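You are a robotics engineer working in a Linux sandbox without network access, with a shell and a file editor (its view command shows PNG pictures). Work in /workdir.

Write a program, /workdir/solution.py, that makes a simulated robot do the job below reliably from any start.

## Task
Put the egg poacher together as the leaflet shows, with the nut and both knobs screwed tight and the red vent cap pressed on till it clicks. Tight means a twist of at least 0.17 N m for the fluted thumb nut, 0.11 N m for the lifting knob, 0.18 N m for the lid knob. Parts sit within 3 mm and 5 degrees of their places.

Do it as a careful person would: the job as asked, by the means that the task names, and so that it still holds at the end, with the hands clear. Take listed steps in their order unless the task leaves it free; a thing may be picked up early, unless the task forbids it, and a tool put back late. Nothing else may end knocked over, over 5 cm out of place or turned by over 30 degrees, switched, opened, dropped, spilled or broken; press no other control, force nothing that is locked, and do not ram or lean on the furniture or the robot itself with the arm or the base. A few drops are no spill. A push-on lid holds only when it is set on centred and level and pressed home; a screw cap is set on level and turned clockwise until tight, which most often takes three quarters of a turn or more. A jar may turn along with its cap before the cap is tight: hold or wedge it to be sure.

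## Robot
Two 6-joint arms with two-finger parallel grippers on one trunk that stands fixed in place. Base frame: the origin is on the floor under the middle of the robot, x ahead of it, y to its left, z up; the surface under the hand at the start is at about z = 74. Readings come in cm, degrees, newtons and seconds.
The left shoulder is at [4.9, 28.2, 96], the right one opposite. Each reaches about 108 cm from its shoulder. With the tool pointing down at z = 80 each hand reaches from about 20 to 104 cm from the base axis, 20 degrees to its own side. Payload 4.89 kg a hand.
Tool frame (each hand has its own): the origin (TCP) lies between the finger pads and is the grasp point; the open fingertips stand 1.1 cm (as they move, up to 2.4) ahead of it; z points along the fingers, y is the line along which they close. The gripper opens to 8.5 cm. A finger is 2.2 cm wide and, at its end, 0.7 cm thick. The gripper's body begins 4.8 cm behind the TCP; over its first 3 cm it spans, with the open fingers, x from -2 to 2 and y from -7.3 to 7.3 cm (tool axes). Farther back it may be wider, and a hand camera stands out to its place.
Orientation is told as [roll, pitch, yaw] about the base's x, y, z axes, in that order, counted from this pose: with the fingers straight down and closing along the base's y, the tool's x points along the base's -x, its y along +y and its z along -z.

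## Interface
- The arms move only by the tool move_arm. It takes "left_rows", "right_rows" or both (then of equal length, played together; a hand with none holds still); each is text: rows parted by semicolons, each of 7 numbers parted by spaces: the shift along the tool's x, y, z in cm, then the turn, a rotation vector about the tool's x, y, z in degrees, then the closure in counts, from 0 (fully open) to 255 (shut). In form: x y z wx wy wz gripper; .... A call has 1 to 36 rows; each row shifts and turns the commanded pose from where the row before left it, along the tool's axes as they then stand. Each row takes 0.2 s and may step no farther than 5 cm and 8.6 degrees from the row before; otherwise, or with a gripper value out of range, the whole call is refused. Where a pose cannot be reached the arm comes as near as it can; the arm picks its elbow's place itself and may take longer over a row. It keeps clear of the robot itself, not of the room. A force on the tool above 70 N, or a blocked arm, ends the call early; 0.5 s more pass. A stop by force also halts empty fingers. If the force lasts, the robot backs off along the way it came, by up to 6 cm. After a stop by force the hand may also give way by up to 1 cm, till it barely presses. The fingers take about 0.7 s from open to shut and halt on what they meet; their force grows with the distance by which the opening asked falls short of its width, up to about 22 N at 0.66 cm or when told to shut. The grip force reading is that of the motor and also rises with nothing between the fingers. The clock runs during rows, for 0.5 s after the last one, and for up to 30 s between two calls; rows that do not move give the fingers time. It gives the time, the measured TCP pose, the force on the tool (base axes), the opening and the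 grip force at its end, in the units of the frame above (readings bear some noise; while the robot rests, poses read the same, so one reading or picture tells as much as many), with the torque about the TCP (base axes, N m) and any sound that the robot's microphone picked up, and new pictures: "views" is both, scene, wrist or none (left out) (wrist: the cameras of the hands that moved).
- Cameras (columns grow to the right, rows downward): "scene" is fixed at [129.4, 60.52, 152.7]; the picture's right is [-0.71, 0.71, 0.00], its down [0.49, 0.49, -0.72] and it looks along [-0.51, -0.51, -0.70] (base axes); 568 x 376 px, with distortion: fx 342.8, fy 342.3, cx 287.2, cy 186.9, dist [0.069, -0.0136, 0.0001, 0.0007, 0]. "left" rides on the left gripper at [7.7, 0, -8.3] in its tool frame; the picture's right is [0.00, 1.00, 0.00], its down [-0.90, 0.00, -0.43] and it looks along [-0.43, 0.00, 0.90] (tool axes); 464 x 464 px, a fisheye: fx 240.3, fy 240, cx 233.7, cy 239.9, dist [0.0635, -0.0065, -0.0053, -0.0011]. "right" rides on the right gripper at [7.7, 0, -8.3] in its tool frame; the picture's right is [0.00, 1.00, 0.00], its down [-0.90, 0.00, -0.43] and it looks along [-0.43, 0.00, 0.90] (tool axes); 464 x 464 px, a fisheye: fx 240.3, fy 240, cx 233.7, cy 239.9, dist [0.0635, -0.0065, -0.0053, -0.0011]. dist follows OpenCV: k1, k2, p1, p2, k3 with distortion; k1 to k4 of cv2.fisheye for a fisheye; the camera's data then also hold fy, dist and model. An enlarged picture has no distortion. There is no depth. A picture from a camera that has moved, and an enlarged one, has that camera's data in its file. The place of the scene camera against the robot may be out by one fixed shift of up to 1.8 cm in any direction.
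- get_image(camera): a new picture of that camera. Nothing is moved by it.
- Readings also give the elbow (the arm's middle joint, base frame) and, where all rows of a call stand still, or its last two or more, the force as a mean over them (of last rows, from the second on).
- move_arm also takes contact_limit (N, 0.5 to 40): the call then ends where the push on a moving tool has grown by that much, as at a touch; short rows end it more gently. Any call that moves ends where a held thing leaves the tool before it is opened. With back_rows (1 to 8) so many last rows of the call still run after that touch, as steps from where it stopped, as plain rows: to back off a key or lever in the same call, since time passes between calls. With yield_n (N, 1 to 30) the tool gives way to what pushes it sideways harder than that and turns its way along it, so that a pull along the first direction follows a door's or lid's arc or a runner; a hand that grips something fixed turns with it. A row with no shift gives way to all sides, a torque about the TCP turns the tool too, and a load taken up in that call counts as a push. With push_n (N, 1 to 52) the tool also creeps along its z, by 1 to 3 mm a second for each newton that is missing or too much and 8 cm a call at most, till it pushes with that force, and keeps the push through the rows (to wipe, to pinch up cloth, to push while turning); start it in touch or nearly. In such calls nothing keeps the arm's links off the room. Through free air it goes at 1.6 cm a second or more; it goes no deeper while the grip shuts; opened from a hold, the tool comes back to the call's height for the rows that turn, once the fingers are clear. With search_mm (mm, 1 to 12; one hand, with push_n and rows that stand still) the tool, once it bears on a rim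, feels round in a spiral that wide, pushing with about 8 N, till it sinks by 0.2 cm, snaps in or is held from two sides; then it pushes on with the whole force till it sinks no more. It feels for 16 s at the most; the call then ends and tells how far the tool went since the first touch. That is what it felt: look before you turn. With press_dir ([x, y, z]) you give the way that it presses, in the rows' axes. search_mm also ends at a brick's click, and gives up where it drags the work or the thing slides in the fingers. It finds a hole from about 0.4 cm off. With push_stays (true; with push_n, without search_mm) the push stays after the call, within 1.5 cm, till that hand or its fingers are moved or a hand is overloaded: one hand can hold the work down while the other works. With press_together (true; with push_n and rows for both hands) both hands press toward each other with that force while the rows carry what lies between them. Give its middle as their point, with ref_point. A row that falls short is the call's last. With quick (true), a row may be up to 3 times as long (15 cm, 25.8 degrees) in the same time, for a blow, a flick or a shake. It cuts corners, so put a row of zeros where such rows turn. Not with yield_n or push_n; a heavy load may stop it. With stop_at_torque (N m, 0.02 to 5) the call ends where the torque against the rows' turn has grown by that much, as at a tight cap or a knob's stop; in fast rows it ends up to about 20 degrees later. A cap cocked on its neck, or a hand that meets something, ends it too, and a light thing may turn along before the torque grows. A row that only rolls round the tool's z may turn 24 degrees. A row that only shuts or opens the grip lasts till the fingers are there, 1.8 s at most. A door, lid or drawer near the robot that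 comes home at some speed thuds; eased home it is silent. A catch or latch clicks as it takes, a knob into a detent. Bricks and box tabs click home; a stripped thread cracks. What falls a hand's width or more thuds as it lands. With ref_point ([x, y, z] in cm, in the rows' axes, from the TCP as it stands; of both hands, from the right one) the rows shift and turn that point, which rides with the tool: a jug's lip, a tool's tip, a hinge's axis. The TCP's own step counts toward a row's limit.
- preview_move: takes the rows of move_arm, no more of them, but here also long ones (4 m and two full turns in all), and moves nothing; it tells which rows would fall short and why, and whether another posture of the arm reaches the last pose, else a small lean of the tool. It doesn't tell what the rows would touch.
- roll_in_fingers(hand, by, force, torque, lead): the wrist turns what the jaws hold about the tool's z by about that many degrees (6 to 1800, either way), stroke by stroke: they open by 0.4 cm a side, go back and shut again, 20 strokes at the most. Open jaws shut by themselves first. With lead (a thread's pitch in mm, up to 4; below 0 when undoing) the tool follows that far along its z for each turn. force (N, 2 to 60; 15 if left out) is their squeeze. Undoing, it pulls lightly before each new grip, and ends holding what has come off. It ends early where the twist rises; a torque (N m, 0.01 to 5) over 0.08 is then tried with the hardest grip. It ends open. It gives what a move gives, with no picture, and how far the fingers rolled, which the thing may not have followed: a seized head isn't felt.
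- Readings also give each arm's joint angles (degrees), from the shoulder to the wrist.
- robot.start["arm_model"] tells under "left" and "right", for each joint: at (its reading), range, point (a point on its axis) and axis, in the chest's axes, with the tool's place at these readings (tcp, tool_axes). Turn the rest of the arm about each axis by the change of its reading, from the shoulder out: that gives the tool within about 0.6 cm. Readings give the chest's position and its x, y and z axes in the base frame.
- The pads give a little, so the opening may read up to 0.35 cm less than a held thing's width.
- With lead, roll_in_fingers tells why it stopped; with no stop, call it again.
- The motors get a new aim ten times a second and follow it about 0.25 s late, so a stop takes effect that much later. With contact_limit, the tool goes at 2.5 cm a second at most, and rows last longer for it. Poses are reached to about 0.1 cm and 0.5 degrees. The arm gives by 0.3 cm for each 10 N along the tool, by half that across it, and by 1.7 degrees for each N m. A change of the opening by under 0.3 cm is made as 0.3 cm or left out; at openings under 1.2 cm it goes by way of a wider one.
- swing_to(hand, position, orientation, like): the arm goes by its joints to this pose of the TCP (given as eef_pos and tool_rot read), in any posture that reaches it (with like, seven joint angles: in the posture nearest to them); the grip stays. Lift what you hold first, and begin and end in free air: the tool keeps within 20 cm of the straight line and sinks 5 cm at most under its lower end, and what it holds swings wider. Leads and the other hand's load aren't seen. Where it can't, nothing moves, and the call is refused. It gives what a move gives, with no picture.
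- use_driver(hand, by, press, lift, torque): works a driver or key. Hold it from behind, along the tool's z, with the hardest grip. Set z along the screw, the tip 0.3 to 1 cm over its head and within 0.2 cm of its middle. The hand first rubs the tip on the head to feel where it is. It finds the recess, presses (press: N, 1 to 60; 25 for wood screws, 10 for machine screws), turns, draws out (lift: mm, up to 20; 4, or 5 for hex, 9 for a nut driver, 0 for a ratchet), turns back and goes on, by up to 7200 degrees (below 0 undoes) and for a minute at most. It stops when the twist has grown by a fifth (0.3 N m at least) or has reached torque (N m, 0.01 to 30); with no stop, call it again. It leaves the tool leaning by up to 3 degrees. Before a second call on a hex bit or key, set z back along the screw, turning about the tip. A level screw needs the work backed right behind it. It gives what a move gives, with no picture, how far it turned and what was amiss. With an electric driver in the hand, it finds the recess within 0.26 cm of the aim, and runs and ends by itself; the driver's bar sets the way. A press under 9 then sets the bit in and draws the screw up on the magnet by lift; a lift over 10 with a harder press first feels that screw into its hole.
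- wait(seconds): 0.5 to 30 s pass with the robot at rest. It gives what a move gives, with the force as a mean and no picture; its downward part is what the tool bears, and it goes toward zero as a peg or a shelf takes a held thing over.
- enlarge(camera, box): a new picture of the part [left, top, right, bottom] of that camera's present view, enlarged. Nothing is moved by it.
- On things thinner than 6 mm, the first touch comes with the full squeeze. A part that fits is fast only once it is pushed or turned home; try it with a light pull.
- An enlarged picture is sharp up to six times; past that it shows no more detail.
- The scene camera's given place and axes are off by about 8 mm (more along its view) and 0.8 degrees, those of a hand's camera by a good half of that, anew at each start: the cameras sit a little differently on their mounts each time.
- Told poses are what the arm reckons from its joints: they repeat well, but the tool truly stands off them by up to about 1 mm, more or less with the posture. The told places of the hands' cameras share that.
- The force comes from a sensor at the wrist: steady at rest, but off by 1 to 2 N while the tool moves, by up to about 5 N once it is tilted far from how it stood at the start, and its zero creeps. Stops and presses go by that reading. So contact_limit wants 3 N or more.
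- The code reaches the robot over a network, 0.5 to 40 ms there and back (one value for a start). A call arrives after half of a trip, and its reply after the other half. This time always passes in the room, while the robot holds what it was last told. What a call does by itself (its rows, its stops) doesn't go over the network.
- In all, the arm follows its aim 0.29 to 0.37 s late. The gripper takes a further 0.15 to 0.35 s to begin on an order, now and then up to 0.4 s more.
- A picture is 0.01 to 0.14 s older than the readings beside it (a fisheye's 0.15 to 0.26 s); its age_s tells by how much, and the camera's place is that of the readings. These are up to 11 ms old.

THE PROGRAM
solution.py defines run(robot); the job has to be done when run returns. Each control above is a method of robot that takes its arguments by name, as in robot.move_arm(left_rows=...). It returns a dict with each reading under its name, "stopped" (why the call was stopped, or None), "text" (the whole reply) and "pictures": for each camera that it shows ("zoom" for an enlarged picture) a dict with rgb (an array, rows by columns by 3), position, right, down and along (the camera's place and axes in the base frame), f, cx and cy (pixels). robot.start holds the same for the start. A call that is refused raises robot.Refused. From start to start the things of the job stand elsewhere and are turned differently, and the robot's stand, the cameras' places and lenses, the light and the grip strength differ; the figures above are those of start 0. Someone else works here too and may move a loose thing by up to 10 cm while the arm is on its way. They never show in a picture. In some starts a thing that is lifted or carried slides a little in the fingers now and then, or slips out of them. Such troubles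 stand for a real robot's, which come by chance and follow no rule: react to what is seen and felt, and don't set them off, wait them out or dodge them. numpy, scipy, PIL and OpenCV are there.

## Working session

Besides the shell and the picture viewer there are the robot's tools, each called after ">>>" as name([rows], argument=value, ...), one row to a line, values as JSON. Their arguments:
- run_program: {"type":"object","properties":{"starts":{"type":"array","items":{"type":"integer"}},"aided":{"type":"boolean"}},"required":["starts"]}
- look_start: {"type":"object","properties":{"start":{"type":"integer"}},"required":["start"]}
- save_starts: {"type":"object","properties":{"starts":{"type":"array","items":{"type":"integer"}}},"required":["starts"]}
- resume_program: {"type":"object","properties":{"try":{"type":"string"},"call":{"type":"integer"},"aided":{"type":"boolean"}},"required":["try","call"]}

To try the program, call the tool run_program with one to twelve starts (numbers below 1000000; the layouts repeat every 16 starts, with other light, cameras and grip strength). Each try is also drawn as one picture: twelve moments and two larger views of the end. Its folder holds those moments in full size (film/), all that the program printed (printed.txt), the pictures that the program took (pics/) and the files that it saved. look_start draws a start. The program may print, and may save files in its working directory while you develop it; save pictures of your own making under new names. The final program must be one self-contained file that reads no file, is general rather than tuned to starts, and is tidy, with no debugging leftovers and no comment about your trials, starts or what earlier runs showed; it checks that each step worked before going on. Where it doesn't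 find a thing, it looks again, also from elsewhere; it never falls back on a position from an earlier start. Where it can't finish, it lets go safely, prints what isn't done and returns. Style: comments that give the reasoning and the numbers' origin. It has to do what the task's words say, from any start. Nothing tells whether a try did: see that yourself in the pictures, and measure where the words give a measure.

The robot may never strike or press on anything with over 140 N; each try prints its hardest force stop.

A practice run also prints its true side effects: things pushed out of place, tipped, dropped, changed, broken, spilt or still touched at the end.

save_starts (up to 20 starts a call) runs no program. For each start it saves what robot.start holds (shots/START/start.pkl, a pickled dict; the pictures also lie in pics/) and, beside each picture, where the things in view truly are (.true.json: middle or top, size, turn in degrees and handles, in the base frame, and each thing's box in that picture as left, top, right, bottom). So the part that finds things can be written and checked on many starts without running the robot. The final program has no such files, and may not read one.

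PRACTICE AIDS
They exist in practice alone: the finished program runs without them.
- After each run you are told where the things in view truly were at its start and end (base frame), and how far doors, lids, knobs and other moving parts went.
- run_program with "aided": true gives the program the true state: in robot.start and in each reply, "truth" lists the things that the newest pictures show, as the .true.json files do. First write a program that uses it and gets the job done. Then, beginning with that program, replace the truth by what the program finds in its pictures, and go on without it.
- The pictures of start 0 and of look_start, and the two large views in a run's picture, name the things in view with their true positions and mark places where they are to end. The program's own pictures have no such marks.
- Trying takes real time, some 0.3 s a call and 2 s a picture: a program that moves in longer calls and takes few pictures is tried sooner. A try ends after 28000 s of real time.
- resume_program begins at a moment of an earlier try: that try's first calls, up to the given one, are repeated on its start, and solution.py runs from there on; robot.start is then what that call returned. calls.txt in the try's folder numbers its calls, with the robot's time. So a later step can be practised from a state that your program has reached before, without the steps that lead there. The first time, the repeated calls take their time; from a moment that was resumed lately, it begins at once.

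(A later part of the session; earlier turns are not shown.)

```bash
cd /workdir; cat src/50_plan.py
```

```text
# ----------------------------------------------------------------------------
# Planning: which hand takes a part with which grip, and by which way it goes
# ----------------------------------------------------------------------------

LEAST_ROOM = 0.12        # a grip may come this near to other things
WAY_ROOM = 1.5           # and an arm on its way this near
CRUISE = 7.5             # the hand crosses the table above any part that may have been moved there
BACK_OFF = 5.0           # the hand looks, and comes in, from this far behind a grip

SWEEP_GAP = 1.0          # the handle comes down this far from a part that it is to push

# goal is the pose in which the move leaves the part.
Move = namedtuple("Move", "cost hand grip goal")
# A part is wanted in one of poses, held by one of grips; it comes there straight
# from the matching one of entries. With spins the wrist then has to screw it.
Goal = namedtuple("Goal", "poses entries grips spins costs", defaults=[False, 0.0])


def place_balls(poses, balls):
    return np.einsum("mij,kj->mki", poses[:, :3, :3], balls[:, :3]) + poses[:, None, :3, 3]


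class Planner:
    """Knows the table's height, the parts and the hands."""

    def __init__(self, hands, table):
        self.hands, self.table = hands, table
        self.parts = []
        self.bare = None             # a polygon that is known to be table top
        self.blocked = []            # outlines on it where something unknown was felt
        self.random = np.random.default_rng(0)

    def the(self, kind):
        return next(part for part in self.parts if part.kind is kind)

    def supposing(self, parts):
        """A planner for a table with these parts on it."""
        other = copy.copy(self)
        other.parts = parts
        return other

    def room(self, points, radii, skip=()):
        """For each row of balls, the least room to the parts."""
        least = np.full(len(points), 9.0)
        radii = np.broadcast_to(radii, points.shape[:2])
        for part in self.parts:
            if part not in skip:
                far = np.linalg.norm(points - part.middle, axis=2) - radii
                rows, cols = np.nonzero(far < 1.5 * part.kind.shape.radius + 3)
                np.minimum.at(least, rows, part.distance(points[rows, cols]) - radii[rows, cols])
        return least

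    def arm_room(self, hand, q, opening, skip=(), load=None):
        """The least room of arm, gripper and load (balls in the tool's frame)."""
        poses, gripper = hand.arm.poses(q), hand_balls(round(opening, 1))
        links, radii = hand.arm.balls(q)
        balls = gripper if load is None else np.vstack([gripper, load])
        points, radii = np.concatenate([links, place_balls(poses, balls)], 1), np.r_[radii, balls[:, 3]]
        least = self.room(points, radii, skip)
        # Grips bring the pads close to the table on purpose; the rest keeps off it.
        height = points[..., 2] - radii - self.table
        height[:, links.shape[1]:links.shape[1] + PAD_BALLS + 20] += 1.0
        return np.minimum(least, height.min(1))

    def pose_costs(self, hand, poses, opening, skip=(), load=None):
        """Low where the hand has room and reach to spare; infinite where it can't be."""
        q, ok = hand.arm.solve(poses)
        costs = np.full(len(poses), np.inf)
        if ok.any():
            room = self.arm_room(hand, q[ok], opening, skip, load)
            elbow, roll = np.degrees(q[ok, 2]), abs(np.degrees(q[ok, 5]))
            strain = np.maximum(25 - elbow, 0) / 15 + np.maximum(roll - 140, 0) / 25 + roll / 400
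            costs[ok] = np.where(room < LEAST_ROOM, np.inf, 2 * np.maximum(1.2 - room, 0) ** 2 + strain)
        return costs

    def column_costs(self, hand, part, grips, tools, backs):
        """The cost of gripping or releasing at tools, coming from backs."""
        costs = np.zeros(len(grips))
        for opening in {g.opening for g in grips}:
            rows = np.array([g.opening == opening for g in grips])
            for share in (0.0, 1.0, 0.5):
                rows &= np.isfinite(costs)
                poses = tools[rows] + share * (backs[rows] - tools[rows])
                costs[rows] = np.maximum(costs[rows], self.pose_costs(hand, poses, opening, [part]))
        return costs

    def table_costs(self, hand, part, poses, grips):
        """The cost of each grip on the part as it lies at poses."""
        holds = np.array([g.hold for g in grips])
        poses = np.broadcast_to(poses, holds.shape)
        tools = poses @ holds
        backs = tools @ shift(z=-BACK_OFF)
        costs = self.column_costs(hand, part, grips, tools, backs)
        # The corners of the shut fingertips must clear the table,
        tips = np.array([(1.1, g.width / 2 + 0.7, tip_ahead(g.width)) for g in grips])
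        lowest = tools[:, 2, 3] + tools[:, 2, 2] * tips[:, 2] - (abs(tools[:, 2, :2]) * tips[:, :2]).sum(1)
        costs[lowest < self.table + 0.08] = np.inf
        # the camera and the gripper's body the part itself,
        rows, bulk = np.isfinite(costs), hand_balls(FULL_OPENING)[-4:]
        own = distance_to(part.kind.body, np.eye(4), place_balls(holds[rows], bulk)) - bulk[:, 3]
        costs[rows] += np.where(own.min(1, initial=9) < 0.3, np.inf, 0)
        # and the part, as it is lifted, the things around it, unless it lies against them already.
        for share in (0.0, 0.3, 0.65, 1.0):
            rows = np.isfinite(costs)
            lifted = poses[rows] + share * (backs[rows] - tools[rows])
            room = self.room(place_balls(lifted, part.kind.balls), part.kind.balls[:, 3], [part])
            if not share:
                least = np.full(len(grips), np.nan)
                least[rows] = np.minimum(room - 0.3, 0)
            else:
                costs[rows] += np.where(room < least[rows], np.inf, 0.3 * np.maximum(0.8 - room, 0))
        # After a miss, a grip of another kind is tried.
        for missed_by, hold in part.misses:
            costs += (missed_by is hand) * (abs(holds - hold).max((1, 2)) < 0.4)
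        return costs + [g.cost for g in grips]

    def goal_costs(self, hand, part, grip, goal):
        """The cost of putting the part into each of the goal's poses."""
        tools = goal.poses @ grip.hold
        costs = goal.costs + self.column_costs(hand, part, [grip] * len(tools), tools, goal.entries @ grip.hold)
        if goal.spins:       # the wrist will turn clockwise from here, by strokes
            for angle in (40, 80, 120):
                rows = np.isfinite(costs)
                costs[rows] += 0.2 * self.pose_costs(hand, tools[rows] @ turn(z=angle), grip.opening, [part])
        return costs

    def direct(self, part, pose, goal, hands=None):
        """The best way to take the part from pose straight to its place, or None."""
        best, grips = Move(np.inf, None, None, None), goal.grips
        for hand in hands or self.hands:
            costs = self.table_costs(hand, part, pose, grips)
            for k in np.argsort(costs):
                if costs[k] + np.min(goal.costs) >= best.cost:
                    break
                after = self.goal_costs(hand, part, grips[k], goal)
                if costs[k] + after.min() < best.cost:
                    best = Move(costs[k] + after.min(), hand, grips[k], goal.poses[after.argmin()])
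        return best if best.hand else None

    def ease(self, part):
        """The cost of the best grip on a part where it lies."""
        return min(self.table_costs(hand, part, part.pose, part.kind.grips).min() for hand in self.hands)

    def free_places(self, part, pose):
        """Spots for the part on known table top; for each the poses in twelve turns, and their room."""
        low, cell = self.bare.min(0) - 12, 0.5

        def cells(points):
            return np.rint((points[..., :2] - low) / cell).astype(np.int32)

        ground = np.zeros(cells(self.bare.max(0) + 12)[::-1], np.uint8)
        cv2.fillConvexPoly(ground, cells(self.bare), 1)
        inside = cv2.distanceTransform(ground, cv2.DIST_L2, 5) * cell
        ground[:] = 1
        taken = self.blocked + [apply(other.pose, other.kind.shape.corners) for other in self.parts if other is not part]
        # The handle will stand out over the table and shut in what lies below it.
        taken.append(apply(self.the(PAN).pose @ HANDLE_SEAT, block(-2, 19, -4, 4, 0, 0)))
        for corners in taken:
            cv2.fillConvexPoly(ground, cv2.convexHull(cells(corners)), 0)
        apart = cv2.distanceTransform(ground, cv2.DIST_L2, 5) * cell
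        spots = np.argwhere(inside[::6, ::6] > 2)[:, ::-1] * 6 * cell + low
        turns = np.array([level(0, 0, 0, yaw_of(pose) + a) @ shift(*-part.kind.shape.middle[:2]) for a in range(0, 360, 30)])
        balls = part.kind.balls
        col, row = np.moveaxis(cells(place_balls(turns, balls)[None, ..., :2] + spots[:, None, None]), -1, 0)
        rooms = np.where(inside[row, col].min(2) > 0, (apart[row, col] - balls[:, 3]).min(2), 0)
        return [(spot, shift(*spot, self.table) @ turns, room) for spot, room in zip(spots, rooms) if room.max() > 1.5]

    def set_downs(self, part, pose, places):
        """For each place in turn, the ways to move the part there from pose, the best first."""
        takes = []
        for hand in self.hands:
            costs = self.table_costs(hand, part, pose, part.kind.grips)
            takes += [(costs[k], hand, part.kind.grips[k]) for k in np.argsort(costs)[:4] if np.isfinite(costs[k])]
        turned = np.minimum(np.arange(12), 12 - np.arange(12)) / 20
        for _, poses, rooms in places if takes else []:
            free, moves = rooms > 1.5, []
            for cost, hand, grip in takes:
                costs = cost + turned[free] + self.table_costs(hand, part, poses[free], [grip] * free.sum())
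                moves += [Move(c, hand, grip, p) for c, p in zip(costs + np.maximum(4 - rooms[free], 0) / 3, poses[free]) if c < np.inf]
            yield sorted(moves, key=lambda move: move.cost)

    def fitters(self, part, goal):
        """The hands that could put the part in its place at all."""
        grips = sorted(goal.grips, key=lambda g: g.cost)
        return [hand for hand in self.hands if any(self.goal_costs(hand, part, g, goal).min() < np.inf for g in grips)]

    def detour(self, part, pose, goal, depth=2):
        """The first move of a way that sets the part down and takes it anew:
        from far off it is fetched with leaning fingers, or passed between hands."""
        hands = self.fitters(part, goal)
        here = apply(pose, part.kind.shape.middle)[:2]

        def dislike(place):
            spot, _, rooms = place
            stretch = {hand: math.dist(spot, hand.arm.shoulder[:2]) for hand in self.hands}
            # Upright fingers reach 90 cm from a shoulder; 80 leaves the elbow high.
            return (math.dist(spot, here) + 4 * max(min(stretch[hand] for hand in hands) - 80, 0)
                    + (len(hands) == 1) * max(max(stretch.values()) - 85, 0) + 5 * max(4 - rooms.max(), 0))

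        if not hands:
            return None
        found, halfway = [], []
        for moves in self.set_downs(part, pose, sorted(self.free_places(part, pose), key=dislike)[:60]):
            halfway += moves[:1]
            for move in moves[:5]:
                then = self.direct(part, move.goal, goal, hands)
                if then:
                    found.append(move._replace(cost=move.cost + then.cost))
                    break
            if len(found) >= 5:
                break
        if not found and depth > 1:
            for move in sorted(halfway, key=lambda move: move.cost)[:6]:
                then = self.detour(part, move.goal, goal, depth - 1)
                if then:
                    return move._replace(cost=move.cost + then.cost + 2)
        return min(found, key=lambda move: move.cost, default=None)

    def takes(self, part):
        """The grips that can be had on a fallen part, as moves without a goal; the best come first."""
        tilt = tilt_of(part.pose)
        grips = list(part.kind.grips) * (tilt < 45) + (fallen_grips(part.kind, part.pose) if part.kind.girth else [])
        best = {}
        for hand in self.hands if grips else []:
            costs = self.table_costs(hand, part, part.pose, grips)
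            for k in np.argsort(costs)[:np.isfinite(costs).sum()]:
                best.setdefault((hand, *grips[k].hold[:3, :3].round(2).flat), Move(costs[k], hand, grips[k], None))
        return sorted(best.values(), key=lambda move: move.cost)

    def stand(self, part, takes):
        """The best way to set a part down near by with one of these grips, and as nearly
        upright as the hand can lean. What can't be stood up at once is laid with its
        top toward the robot, from where the next grip can do more."""
        places, around = self.free_places(part, part.pose), {}
        for hand in {move.hand for move in takes}:
            dislikes = [math.dist(spot, part.middle[:2]) / 20 + max(math.dist(spot, hand.arm.shoulder[:2]) - 78, 0) / 4
                        + max(4 - rooms.max(), 0) / 3 for spot, _, rooms in places]
            around[hand] = [(pose, dislikes[k] + max(3 - room, 0) / 3) for k in np.argsort(dislikes)[:30]
                            for pose, room in zip(*places[k][1:]) if room > 1.5]
        for tilt in (0, 10, 25, 45, 70, 90, 120, 150, 180, None):
            if tilt is None:     # as it lies
                turns = [(move, shift(*-part.pose[:3, 3]) @ part.pose) for move in takes]
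            else:
                turns = [(move, turn(*(t * move.grip.hold[:3, 1]))) for move in takes for t in {tilt, -tilt}
                         if abs(move.grip.hold[2, 1]) < 0.3]
            # The gripper's body meets the table when the fingers lean by 70 degrees.
            turns = [(move, T) for move, T in turns if tilt_of(T @ move.grip.hold) > 110 and around[move.hand]]
            found = []
            for move, T in turns[:16]:
                poses, costs = map(np.array, zip(*around[move.hand]))
                poses = poses @ part.kind.shape.resting(T, 0)
                outward = (poses[:, :2, 2] * (poses[:, :2, 3] - move.hand.arm.shoulder[:2])).sum(1) / 80
                costs += move.cost + outward + self.table_costs(move.hand, part, poses, [move.grip] * len(poses))
                found += [move._replace(cost=costs.min(), goal=poses[costs.argmin()])] * bool(costs.min() < np.inf)
            if found:
                return min(found, key=lambda move: move.cost)
        raise Trouble(f"no way was found to move the {part.kind.name}")

    def ease_alone(self, part, pose):
        """How easy a grip would be at pose with the other loose parts out of the way."""
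        moved = Part(part.kind, pose)
        return self.supposing([moved] + [other for other in self.parts if not other.loose]).ease(moved)

    def sweeps(self, part):
        """The strokes with the handle that would push a part to where it is easier to grip, as a
        goal: they begin at its poses and end at its entries, and cost what the grip then would."""
        handle, ease = self.the(HANDLE), self.ease_alone(part, part.pose)
        # The handle pushes with a side, 3 cm from either end, or less surely with an end.
        faces = [(turn(z=90 * side) @ shift(-x, 1.3 * side), 0) for side in (1, -1) for x in (2.0, 13.5)]
        faces += [(shift(-16.7), 0.7), (turn(z=180) @ shift(1.1), 0.7)]
        strokes = []
        for heading, length in itertools.product(range(0, 360, 15), (6, 8.5, 11)):
            way = level(*part.pose[:3, 3], heading)
            path = np.array([shift(*(far * way[:3, 0])) for far in np.linspace(0, length, 7)])
            moved = shift(*(length - SWEEP_GAP) * way[:3, 0]) @ part.pose
            room = self.room(place_balls(path[2:] @ part.pose, part.kind.balls), part.kind.balls[:, 3], [part, handle])
            if room.min() < 0.3 or cv2.pointPolygonTest(self.bare.astype(np.float32), moved[:2, 3], False) < 0:
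                continue
            then = self.ease_alone(part, moved)
            for face, cost in faces if then < ease - 0.5 else []:
                poses = path @ way @ shift(-part.kind.shape.radius - SWEEP_GAP) @ face
                if self.room(place_balls(poses, HANDLE.balls), HANDLE.balls[:, 3], [part, handle]).min() > 0.3:
                    strokes.append((poses[0], poses[-1], then + cost))
        if strokes:
            starts, ends, costs = map(np.array, zip(*strokes))
            goal = Goal(starts, ends, [g for g in HANDLE.grips if abs(g.hold[2, 1]) < 0.01], costs=costs)
            if self.direct(handle, handle.pose, goal) or self.detour(handle, handle.pose, goal):
                return goal
        return None

    def lifted_posture(self, hand, pose, height):
        """The posture that far above pose, drawn in toward the shoulder as need be."""
        inward = np.r_[hand.arm.shoulder[:2] - pose[:2, 3], 0]
        poses = np.array([shift(*(inward * k / np.linalg.norm(inward) + height * UP)) @ pose for k in range(0, 16)])
        q, _ = hand.arm.solve(poses)
        return q[np.argmax(q[:, 2] > math.radians(14))]

    def way(self, hand, start, goal, opening, skip=(), load=None):
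        """Poses from start to goal. The arm goes by its joints, which keeps it
        within reach, and as low as the things on the table allow."""
        ends, _ = hand.arm.solve(np.array([start, goal]))
        others = [(other.arm.balls(other.posture), hand_balls(FULL_OPENING)[-4:], other.pose) for other in self.hands if other is not hand]

        def room(q):
            least = self.arm_room(hand, q, opening, skip, load)
            (theirs, radii), bulk, pose = others[0]
            theirs, radii = np.vstack([theirs, apply(pose, bulk[:, :3]), pose[:3, 3]]), np.r_[radii, bulk[:, 3], 7]
            ours, our_radii = hand.arm.balls(q)
            ours = np.concatenate([ours, hand.arm.poses(q)[:, None, :3, 3]], 1)
            apart = np.linalg.norm(ours[:, :, None] - theirs, axis=3) - np.r_[our_radii, 10][:, None] - radii
            return np.minimum(least, apart.min((1, 2)))

        def through(vias):
            knots = np.array([ends[0], *vias, ends[1]])
            poses = hand.arm.poses(knots)
            steps = [math.ceil(max(gap(a, b)[0] / 1.2, np.degrees(abs(qb - qa)).max() / 4, 1))
                     for a, b, qa, qb in zip(poses, poses[1:], knots, knots[1:])]
            return np.vstack([knots[:1]] + [np.linspace(a, b, n + 1)[1:] for a, b, n in zip(knots, knots[1:], steps)])

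        def candidates():
            yield []
            for up, down in sorted(itertools.product((0, 3, 7, 12, 18, 26, 34), repeat=2), key=sum)[1:]:
                yield [self.lifted_posture(hand, start, up), self.lifted_posture(hand, goal, down)]
            for _ in range(250):
                vias = [self.lifted_posture(hand, shift(*self.random.normal(0, 7, 2)) @ pose, self.random.uniform(0, 30))
                        for pose in (start, goal)]
                for via in vias:
                    via[3:5] *= self.random.random()
                    via[5] = ends[0, 5] + (ends[1, 5] - ends[0, 5]) * self.random.random()
                yield vias

        def height(poses):
            balls = np.vstack([hand_balls(round(opening, 1))] + [load] * (load is not None))
            return (place_balls(poses, balls)[..., 2] - balls[:, 3]).min(1) - self.table

        at_ends, end_heights = room(ends) - 0.1, height(np.array([start, goal])) - 0.3
        for tried, vias in enumerate(candidates()):
            q = through(vias)
            poses = hand.arm.poses(q)
            # Near a low or cramped end, what is asked for grows from what that end has.
            from_ends = [np.linalg.norm(poses[:, :3, 3] - pose[:3, 3], axis=1) for pose in (start, goal)]
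            cruise = np.minimum(CRUISE, np.min([h + 0.4 * d for h, d in zip(end_heights, from_ends)], 0))
            if tried < 100 and (height(poses) < cruise).any():
                continue
            needed = np.minimum(WAY_ROOM, np.min([a + 0.15 * np.maximum(d - 2, 0) for a, d in zip(at_ends, from_ends)], 0))
            if (room(q[::4]) >= needed[::4]).all() and (room(q) >= needed).all():
                return poses
        return None
```

```bash
cd /workdir; cat src/60_work.py src/70_fit.py
```

```text
# ----------------------------------------------------------------------------
# Moving about, and finding out where things are
# ----------------------------------------------------------------------------

# TCP places (x, y to the hand's own side, height over the table) that together
# show all that the arms reach; the later ones are for a second look.
LOOKOUTS = [(60, 12, 36), (84, 12, 32), (84, 42, 32), (58, 45, 34)]
MORE_LOOKOUTS = [(45, 30, 38), (72, 28, 33), (72, 0, 34), (72, 58, 33), (90, 28, 31), (42, 55, 36)]
LEAST_SCORE = 0.55       # a part in plain view scores over 0.7 by its colours
LEAST_SHARE = 0.42       # and shows edges along over half its outline; a wrong one seldom 0.4

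Finding = namedtuple("Finding", "merit part hand view")
Clue = namedtuple("Clue", "middle span")
Hint = namedtuple("Hint", "share pose view floor")


def least_share(kind):
    """A coloured part stands out all round, so more is asked of it."""
    return 0.65 if kind in HUE_OF else LEAST_SHARE


class Surveyor(Planner):
    def rest_pose(self, hand):
        """Out to its own side and high, where it hides nothing and leaves the other hand the table."""
        return tool_pose((48, math.copysign(58, hand.arm.shoulder[1]), self.table + 38), 0)

    def load_of(self, hand):
        if not hand.part:
            return None
        balls = hand.part.kind.balls.copy()
        balls[:, :3] = apply(inv(hand.hold), balls[:, :3])
        return balls

    def check_hold(self, hand):
        """The fingers shut further if the part has left them."""
        part = hand.part
        if part and hand.opening < 0.6 * hand.grip.width:
            if part.base:
                part.part_from_base()
            part.pose = hand.held_pose
            part.pose = shift(*part.middle[:2], self.table) @ shift(*-part.kind.shape.middle[:2])
            part.lost, hand.part, hand.tare = True, None, None
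            if flat_gap(part.pose, self.the(PAN).pose) < 20 and self.the(LID).loose:      # it may have struck the cups
                for other in self.parts:
                    other.checked &= other.kind is not CUP
            raise Trouble(f"the {part.kind.name} has slipped out of the fingers")

    def rest(self, hand):
        if gap(hand.pose, self.rest_pose(hand))[0] > 3:
            self.drive(hand, self.rest_pose(hand), hand.opening)

    def travel(self, hand, goal, opening=None):
        """Brings a hand to goal by a free way; the other one makes room first."""
        for other in self.hands:
            if other is not hand:
                self.rest(other)
        self.drive(hand, goal, hand.opening if opening is None else opening)

    def drive(self, hand, goal, opening):
        way = self.way(hand, hand.pose, goal, max(opening, hand.opening), [hand.part], self.load_of(hand))
        if way is None:
            raise Trouble("there is no free way")
        if not hand.part:
            hand.set_closure(opening)
        hand.tare = None
        reply = hand.play(paced(way, 3.0 if hand.part else 4.0), still=2)
        self.check_hold(hand)
        if reply["stopped"]:
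            raise Trouble(f"the {hand.name} arm was stopped: {reply['stopped']}")

    def viewpoint(self, hand, point, yaw, lean, distance):
        """The tool's pose that has point in the middle of the picture."""
        pose = tool_pose((0, 0, 0), yaw, lean)
        camera = pose @ hand.camera
        return shift(*(point - distance * camera[:3, 2] - camera[:3, 3])) @ pose

    def heading_to(self, hand, point):
        return math.degrees(math.atan2(*(point - hand.arm.shoulder)[1::-1]))

    def go_to_see(self, point, distance, heading=None, lean=0, part=None):
        """Brings a camera about that far from point, as nearly as it can with this heading
        (else its arm's) and lean, and so that nothing hides the part. Gives its hand."""
        options = []
        for hand in self.hands:
            first = self.heading_to(hand, point) if heading is None else heading
            angles = list(itertools.product((0, 30, -30, 60, -60, 90, -90), (0, -12, 12, 24)))
            poses = np.array([self.viewpoint(hand, point, first + a, b, distance) for a, b in angles])
            costs = self.pose_costs(hand, poses, FULL_OPENING, [part]) + [abs(a) / 150 + abs(b - lean) / 30 for a, b in angles]
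            if part:
                sights = point + np.linspace(0.1, 0.7, 30)[:, None] * ((poses @ hand.camera)[:, None, :3, 3] - point)
                costs += np.maximum(1 - self.room(sights, 0, [part]), 0)
            options += [(cost + flat_gap(hand.pose, pose) / 100, hand, pose) for cost, pose in zip(costs, poses) if np.isfinite(cost)]
        if not options:
            raise Trouble("no camera can be brought there")
        _, hand, pose = min(options, key=lambda option: option[0])
        self.travel(hand, pose, FULL_OPENING)
        return hand

    def lookouts(self, places):
        """Visits these lookouts with each hand, as far as it can."""
        for hand in self.hands:
            for x, y, height in places:
                pose = tool_pose((x, math.copysign(y, hand.arm.shoulder[1]), self.table + height), 0)
                if np.isfinite(self.pose_costs(hand, pose[None], FULL_OPENING)[0]):
                    self.travel(hand, pose, FULL_OPENING)
                    yield hand

    def on_table(self, view, pose):
        """The pose moved along the line of sight till it stands on the table."""
        way = pose[:3, 3] - view.pose[:3, 3]
        return level(*(pose[:3, 3] + way * (self.table - pose[2, 3]) / way[2]), yaw_of(pose))

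    def scan(self, hand, view, kinds, known):
        """Takes a close look at whatever resembles one of kinds and is not a known part."""
        hues, findings = HueMap(view, self.table), []
        for kind in kinds:
            for score, _, pose in hues.sightings(kind, COUNTS[kind] + 1):
                part = Part(kind, pose)
                sure = known + [finding.part for finding in findings if finding.merit > 0.6]
                if score < LEAST_SCORE or any(other.covers(part.middle) for other in sure):
                    continue
                turns = range(0, 360, 45) if kind is PAN else [0]      # its bracket may lie anywhere around it
                close = hand.close_up(np.vstack([apply(pose @ turn(z=a), kind.shape.corners) for a in turns]), 1.5)
                pose, share = identify(kind, close, pose)
                if share > LEAST_SHARE:
                    findings.append(Finding(score * share, Part(kind, self.on_table(close, pose)), hand, close))
        return findings

    def survey(self):
        """Finds every part and the leaflet, and calibrates both hand cameras."""
        self.parts = [Part(UNSEEN, shift(z=self.table))]
        views, findings, chosen = [], [], []
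        for places in (LOOKOUTS, MORE_LOOKOUTS):
            for hand in self.lookouts(places):
                views.append(hand.picture())
                findings += self.scan(hand, views[-1], COUNTS, [f.part for f in findings if f.merit > 0.6])
            chosen = []
            for finding in sorted(findings, key=lambda f: -f.merit):
                part = finding.part
                if (sum(c.part.kind is part.kind for c in chosen) < COUNTS[part.kind]
                        and not any(c.part.covers(part.middle) or part.covers(c.part.middle) for c in chosen)):
                    chosen.append(finding)
            missing = [kind.name for kind, count in COUNTS.items() if sum(c.part.kind is kind for c in chosen) < count]
            if not missing:
                break
        else:
            raise Trouble("not found: " + ", ".join(missing))
        self.parts = [Part(LEAFLET, find_leaflet(views, self.table))] + [finding.part for finding in chosen]

        self.table = float(np.mean([self.calibrate(hand) for hand in self.hands[::-1]]))
        for view in views:
            hand = min(self.hands, key=lambda h: np.linalg.norm(view.told[:3, 3] - h.arm.shoulder))
            view.pose = view.told @ hand.mount
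        self.the(LEAFLET).pose = find_leaflet(views, self.table)
        for _, part, hand, view in chosen:
            view.pose = view.told @ hand.mount
            part.pose, _ = identify(part.kind, view, level(*part.pose[:2, 3], self.table, yaw_of(part.pose)))
            part.pose, _ = locate(part.kind, [view], self.on_table(view, part.pose), 0.5)
        corners = np.vstack([apply(part.pose, part.kind.shape.corners)[:, :2] for part in self.parts if part.kind is not LEAFLET])
        self.bare = corners[ConvexHull(corners).vertices]

    def calibrate(self, hand):
        """Measures how the camera sits on its mount, by looking at one part
        from five sides. Gives the height of the part's foot: the table's."""
        orbit = [(-110, 0, 1.15), (-55, 20, 0.9), (0, -20, 1.1), (55, 15, 0.9), (110, 0, 1.15)]
        tours = []
        for part in self.parts:
            if part.kind in (PLATE, CUP, LID):
                heading, distance = self.heading_to(hand, part.middle), 20 + part.kind.shape.radius
                poses = np.array([self.viewpoint(hand, part.middle, heading + a, lean, distance * k) for a, lean, k in orbit])
                costs = self.pose_costs(hand, poses, FULL_OPENING)
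                tours.append((np.minimum(costs, 3).sum() + 2 * (part.kind is LID), part, poses[np.isfinite(costs)]))
        for _, part, poses in sorted(tours, key=lambda tour: tour[0]):
            views = []
            for pose in poses:
                self.travel(hand, pose, FULL_OPENING)
                views.append(hand.close_up(apply(part.pose, part.kind.shape.corners), 2.0))
            if len(views) >= 3:
                mount, pose, share = fit_mount(part.kind.shape, views, part.pose)
                if share > 0.7:
                    hand.mount = mount
                    return pose[2, 3]
        raise Trouble(f"the {hand.name} camera could not be calibrated")

    def views_of(self, hand, part, margin, focus=None):
        """Close-ups of a part and of a spot on it; the parts in front of it become blinds."""
        if hand.part:
            hand.part.pose = hand.held_pose
        corners = apply(part.pose, part.look.shape.corners)
        views = [hand.close_up(corners, margin)] + ([] if focus is None else [hand.close_up(focus[None])])
        eye, probes = views[0].pose[:3, 3], corners[::len(corners) // 150 + 1]
        for other in self.parts:
            if other is not part and not other.astray and (other.kind, part.look) != (HANDLE, HANDLED_PAN):
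                back = inv(other.pose)
                for solid in other.kind.shape.solids:
                    if solid.hides(apply(back, probes), apply(back, eye), 0.3).any():
                        for view in views:
                            view.blinds.append((solid, other.pose))
        return views

    def measure(self, hand, part, span=1.2, sweep=0.0, focus=None):
        """Corrects the pose of a part that stands where it was, or near by."""
        views = self.views_of(hand, part, span, focus)
        pose, share = locate(part.look, views, part.pose, span, 0 if part.fallen else sweep, on_the_level(part.pose))
        if share < (LEAST_SHARE if part.fallen else least_share(part.kind)):
            part.lost = True
            raise Trouble(f"the {part.kind.name} is not where it was")
        part.move(pose)

    def searching(self, point):
        """Brings a camera over point from several sides, then over the whole table."""
        for distance, heading in ((32, None), (38, 80), (38, -80)):
            try:
                yield self.go_to_see(point, distance, heading)
            except Trouble:
                continue
        yield from self.lookouts(LOOKOUTS + MORE_LOOKOUTS)

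    def room_for(self, part, poses):
        """How far a lost part would be from the known ones; below 0 it would sink into them."""
        known = self.supposing([other for other in self.parts if not other.astray])
        return known.room(place_balls(poses, part.kind.balls), part.kind.balls[:, 3])

    def could_rest(self, part, pose):
        """Whether it would neither float nor sink. Bodies are told as solid, so a
        part in a hollow seems to sink by up to half its radius."""
        room, height = self.room_for(part, pose[None])[0], part.kind.shape.lowest(pose) - self.table
        return height > -0.5 and room > -0.5 * (1 + part.kind.shape.radius) and min(room, height) < 0.8

    def clues(self, view, part, last):
        """Where a lost part may lie: at patches of its hue that no other part explains, on the table or
        on what stands in front of it. A grey part makes no patch on others, so there it is guessed."""
        kind, pan, clues = part.kind, self.the(PAN), []
        known = [other for other in self.parts if not other.astray
                 and (kind not in HUE_OF or other.kind in (kind, LEAFLET))]
        for score, _, pose in HueMap(view, self.table, known).sightings(kind, 4, True):
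            way = view.pose[:3, 3] - pose[:3, 3]
            poses = np.array([shift(*(way * height / way[2])) @ pose for height in np.arange(0, 15, 0.25)])
            free = self.room_for(part, poses) > -0.4
            landings = [poses[0], *poses[1:][free[1:] & ~free[:-1]]]
            clues += [Clue(apply(landing, kind.shape.middle), 2.5) for landing in landings if score > 0.2]
        if kind not in HUE_OF and flat_gap(last, pan.pose) < 30:
            heights = (0.45, 4.0, 7.0) if self.the(LID).loose else (8.5,)       # its floor, the plate, its rim; the lid
            clues += [Clue(pan.pose[:3, 3] + (z + kind.shape.middle[2]) * UP, 9.0) for z in heights]
        return clues + [Clue(apply(last, kind.shape.middle), 8.0)] * (not kind.girth)

    def hint(self, hand, part, clue):
        """The pose near a clue that best matches one close-up."""
        kind = part.kind
        part.pose = shift(*clue.middle - kind.shape.middle)
        views = self.views_of(hand, part, clue.span + 2.5)
        floor = part.pose[2, 3] if part.pose[2, 3] < self.table + 1 else None
        start = guesses(kind, views, clue.middle, clue.span, floor)[0]
        pose, share = climb(kind, views, start, 2.0 * (floor is None))
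        return Hint(share, pose, views[0], floor)

    def examine(self, part, hint):
        """Looks from three sides, slanting enough to show a bore, to tell how a
        part lies. Gives whether it is there."""
        kind, views, part.pose = part.kind, [hint.view], hint.pose
        first = math.degrees(math.atan2(*(part.middle - hint.view.pose[:3, 3])[1::-1]))
        for heading in (first, first + 120, first - 120):
            hand = self.go_to_see(part.middle, 20 + kind.shape.radius, heading, 24 if kind.girth else 0, part)
            views += self.views_of(hand, part, 3.5)
        pose, _ = climb(kind, views, hint.pose, 3.0 * (hint.floor is None))
        poses = [climb(kind, views[1:], guess)[0] for guess in guesses(kind, views[1:], apply(pose, kind.shape.middle), 2, hint.floor)]
        pose = max([pose] + poses, key=lambda pose: (self.could_rest(part, pose), evidence(kind.whole, views[1:], pose)))
        part.fallen = tilt_of(pose) > 5 or pose[2, 3] > self.table + 0.4 or flat_gap(pose, self.the(PAN).pose) < 9
        if part.fallen:
            part.pose, _ = locate(kind, views[1:], pose, 0.3, 180, ANY_POSE)
        else:
            part.pose, _ = locate(kind, views[1:], level(*pose[:2, 3], self.table, yaw_of(pose)), 0.3, 180)
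        return self.could_rest(part, part.pose) and evidence(kind.shape, views[1:], part.pose)[1] > least_share(kind)

    def find_again(self, part):
        """Looks for a loose part that was moved or has fallen. No spot is tried more than twice."""
        last, tried = part.pose, []
        for hand in self.searching(part.middle):
            view = hand.picture()
            clues = [clue for clue in self.clues(view, part, last) if view.inside(view.pixels(clue.middle), 40)
                     and sum(math.dist(clue.middle, other) < 2 for other in tried) < 2]
            tried += [clue.middle for clue in clues]
            for hint in sorted((self.hint(hand, part, clue) for clue in clues), key=lambda hint: -hint.share)[:3]:
                if hint.share > LEAST_SHARE - 0.05 and self.examine(part, hint):
                    part.lost = False
                    return
            part.pose = last
        raise Trouble(f"the {part.kind.name} was not found again")

    def find_pan_again(self):
        """Looks for the pan by its edges, since what is in it changes its colours."""
        pan = self.the(PAN)
        for hand in self.searching(pan.middle):
            turned = [pan.pose @ turn(z=a) for a in range(-90, 91, 4)]
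            pan.move(search(pan.look.shape, [hand.picture()], turned, 12, 0.5, 80))
            pose, share = locate(pan.look, self.views_of(hand, pan, 1.5), pan.pose, 1.5, 180)
            if share > LEAST_SHARE + 0.1:
                pan.move(pose)
                for part in self.parts:
                    part.lost &= part.loose
                return
        raise Trouble("the pan was not found again")


# ----------------------------------------------------------------------------
# Handling: taking a part, seeing how it lies in the fingers, setting it down
# ----------------------------------------------------------------------------

def in_fingers(hold):
    """How a held part can stray: it slides along the pads and swings about the
    line through them; across them it can only seem to move."""
    x, y, z = hold[:3, :3].T
    swing = np.r_[np.cross(apply(hold, (0, 0, 1)), y) * math.radians(1), y]
    return np.array([np.r_[0.15 * x, 0, 0, 0], np.r_[0.15 * z, 0, 0, 0], 1.5 * swing,
                     np.r_[0.03 * y, 0, 0, 0], np.r_[0, 0, 0, 0.5 * z]]).T


class Handler(Surveyor):
    def seize(self, part, hand, grip):
        """Grips a part and sees how it lies in the fingers."""
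        kind, planned = part.kind, part.pose
        self.travel(hand, planned @ grip.hold @ shift(z=-BACK_OFF), grip.opening)
        self.measure(hand, part, sweep=180 if kind in (CUP, LID, NUT, LIFTING_KNOB) else 10)
        far, angle = gap(planned, part.pose)
        if angle > 35 or (far > 0.5 or angle > 4) and self.table_costs(hand, part, part.pose, [grip])[0] == np.inf:
            raise Trouble(f"the {kind.name} needs another grip")
        self.grasp(hand, part, grip, part.pose @ grip.hold)
        # The fingers have centred the part, and turned it if it has flats.
        views = self.views_of(hand, part, 0.7)
        pose, share = locate(kind, views, part.pose, 0.5, 25 * (kind is PLATE), on_the_level(part.pose))
        if share > LEAST_SHARE:
            part.pose = pose
        hand.part, hand.grip, hand.hold = part, grip, inv(part.pose) @ hand.pose
        pose, hand.share = fit(kind.shape, views, part.pose, in_fingers(hand.hold))
        hand.bias = inv(part.pose) @ pose

    def take(self, part, hand, grip):
        self.seize(part, hand, grip)
        hand.line(hand.aim @ shift(z=-BACK_OFF), 0.8)
        self.check_hold(hand)

    def grasp(self, hand, part, grip, tool):
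        """Comes in along the fingers and shuts them; backs out if they meet anything or nothing."""
        hand.settle(tool @ shift(z=1 - BACK_OFF))
        if not hand.line(tool, 0.5, contact_limit=TOUCH + 2)["stopped"] and gap(hand.pose, tool)[0] < 0.5:
            if gap(hand.pose, tool)[0] > 0.15:
                hand.settle(tool)
            hand.move_fingers(0)
            # The pads give by up to 0.35 cm, and a cup gripped across its rim gives too.
            if 0.92 * grip.width - 0.35 < hand.opening < grip.width + 0.35:
                return
            hand.move_fingers(grip.opening)
        hand.line(tool @ shift(z=-BACK_OFF), 0.8)
        part.lost = part.loose
        part.misses.append((hand, grip.hold))
        raise Trouble(f"the {part.kind.name} was not gripped")

    def see_hold(self, hand):
        """Sees how the held part lies now; gives by how much it has slid (cm).
        The same fit was made as it was taken, so the fit's own error cancels."""
        self.check_hold(hand)
        part, expected = hand.part, hand.held_pose
        views = self.views_of(hand, part, 1.0)
        pose, share = locate(part.kind, views, expected @ hand.bias, 1.0, 0, in_fingers(hand.hold))
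        if share < 0.5 * hand.share:
            return np.inf
        pose = pose @ inv(hand.bias)
        hand.hold = inv(pose) @ hand.pose
        return np.linalg.norm(apply(pose, part.kind.shape.corners) - apply(expected, part.kind.shape.corners), axis=1).max()

    def lower(self, hand, goal, height, beyond=0.25):
        """Lowers the held part from height above goal till it touches; gives the height that is left."""
        above, hand.tare = raised(goal @ hand.hold, height), None
        if not hand.line(above, 0.5, contact_limit=TOUCH + 2)["stopped"]:
            hand.settle(above)
            self.check_hold(hand)
            hand.tare = hand.force
            hand.line(raised(hand.aim, -height - beyond), max(0.1, (height + beyond) / 35), contact_limit=TOUCH)
        self.check_hold(hand)
        return hand.held_pose[2, 3] - goal[2, 3]

    def let_go(self, hand, back):
        """Opens without pressing, and draws the hand away to the pose back."""
        hand.part.pose = hand.held_pose
        if hand.tare is not None and hand.push > 3:
            hand.line(raised(hand.aim, -GIVE[2] * (1 - hand.push)))
        hand.move_fingers(hand.grip.opening)
        hand.part = hand.tare = None
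        hand.line(back, 0.8, still=1)

    def touch_down(self, hand, pose):
        """Brings the held part down on the table at pose, by touch. Gives whether it lies as planned."""
        kind, back = hand.part.kind, pose @ hand.hold @ shift(z=-BACK_OFF)
        self.travel(hand, back)
        seen = self.see_hold(hand) < np.inf
        left = self.lower(hand, pose, 1.5, 0.6)
        # If its hold is not known, an early touch may also be its own hanging edge.
        if left > (1.0 if seen else 1.0 + 0.25 * kind.shape.radius):
            self.blocked.append(apply(pose, kind.shape.corners))
            hand.line(back, 0.5)
            raise Trouble("something lies on the spot")
        return seen and abs(left) < 0.4

    def put_down(self, hand, pose, doubted=False):
        """Sets the held part on the table; a doubted or tilted one is then looked at from all sides."""
        part = hand.part
        part.lost = not self.touch_down(hand, pose) or doubted or tilt_of(pose) > 1
        self.let_go(hand, hand.pose @ shift(z=-BACK_OFF))
        part.pose, part.fallen, part.misses = level(*part.pose[:2, 3], self.table, yaw_of(part.pose)), False, []
        if not part.lost:
            self.measure(hand, part, sweep=10)

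    def park(self, hand, doubted=True):
        """Sets what the hand holds on a free spot near by."""
        hand.part.pose = hand.held_pose
        move = self.stand(hand.part, [Move(0, hand, hand.grip._replace(hold=hand.hold), None)])
        self.put_down(hand, move.goal, doubted)

    def stand_up(self, part):
        part.lost = True         # if no grip is found, it is looked at anew
        move = self.stand(part, self.takes(part))
        part.lost = False
        self.take(part, move.hand, move.grip)
        self.put_down(move.hand, move.goal, True)

    def empty(self, hand):
        self.check_hold(hand)
        if hand.part and hand.part.base:      # it may be on its thread
            self.let_go(hand, raised(hand.pose, BACK_OFF))
        elif hand.part:
            self.park(hand)

    def put_right(self):
        """Empties the hands, looks for what was missed, and stands up what has fallen."""
        for hand in self.hands:
            self.empty(hand)
        if any(part.lost and not part.loose for part in self.parts):
            self.find_pan_again()
        for _ in range(6):
            for part in self.parts:
                if part.lost:
                    self.find_again(part)
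            fallen = [part for part in self.parts if part.fallen]
            if not fallen:
                return
            self.stand_up(fallen[0])
        raise Trouble(f"the {fallen[0].kind.name} can't be stood up")
```

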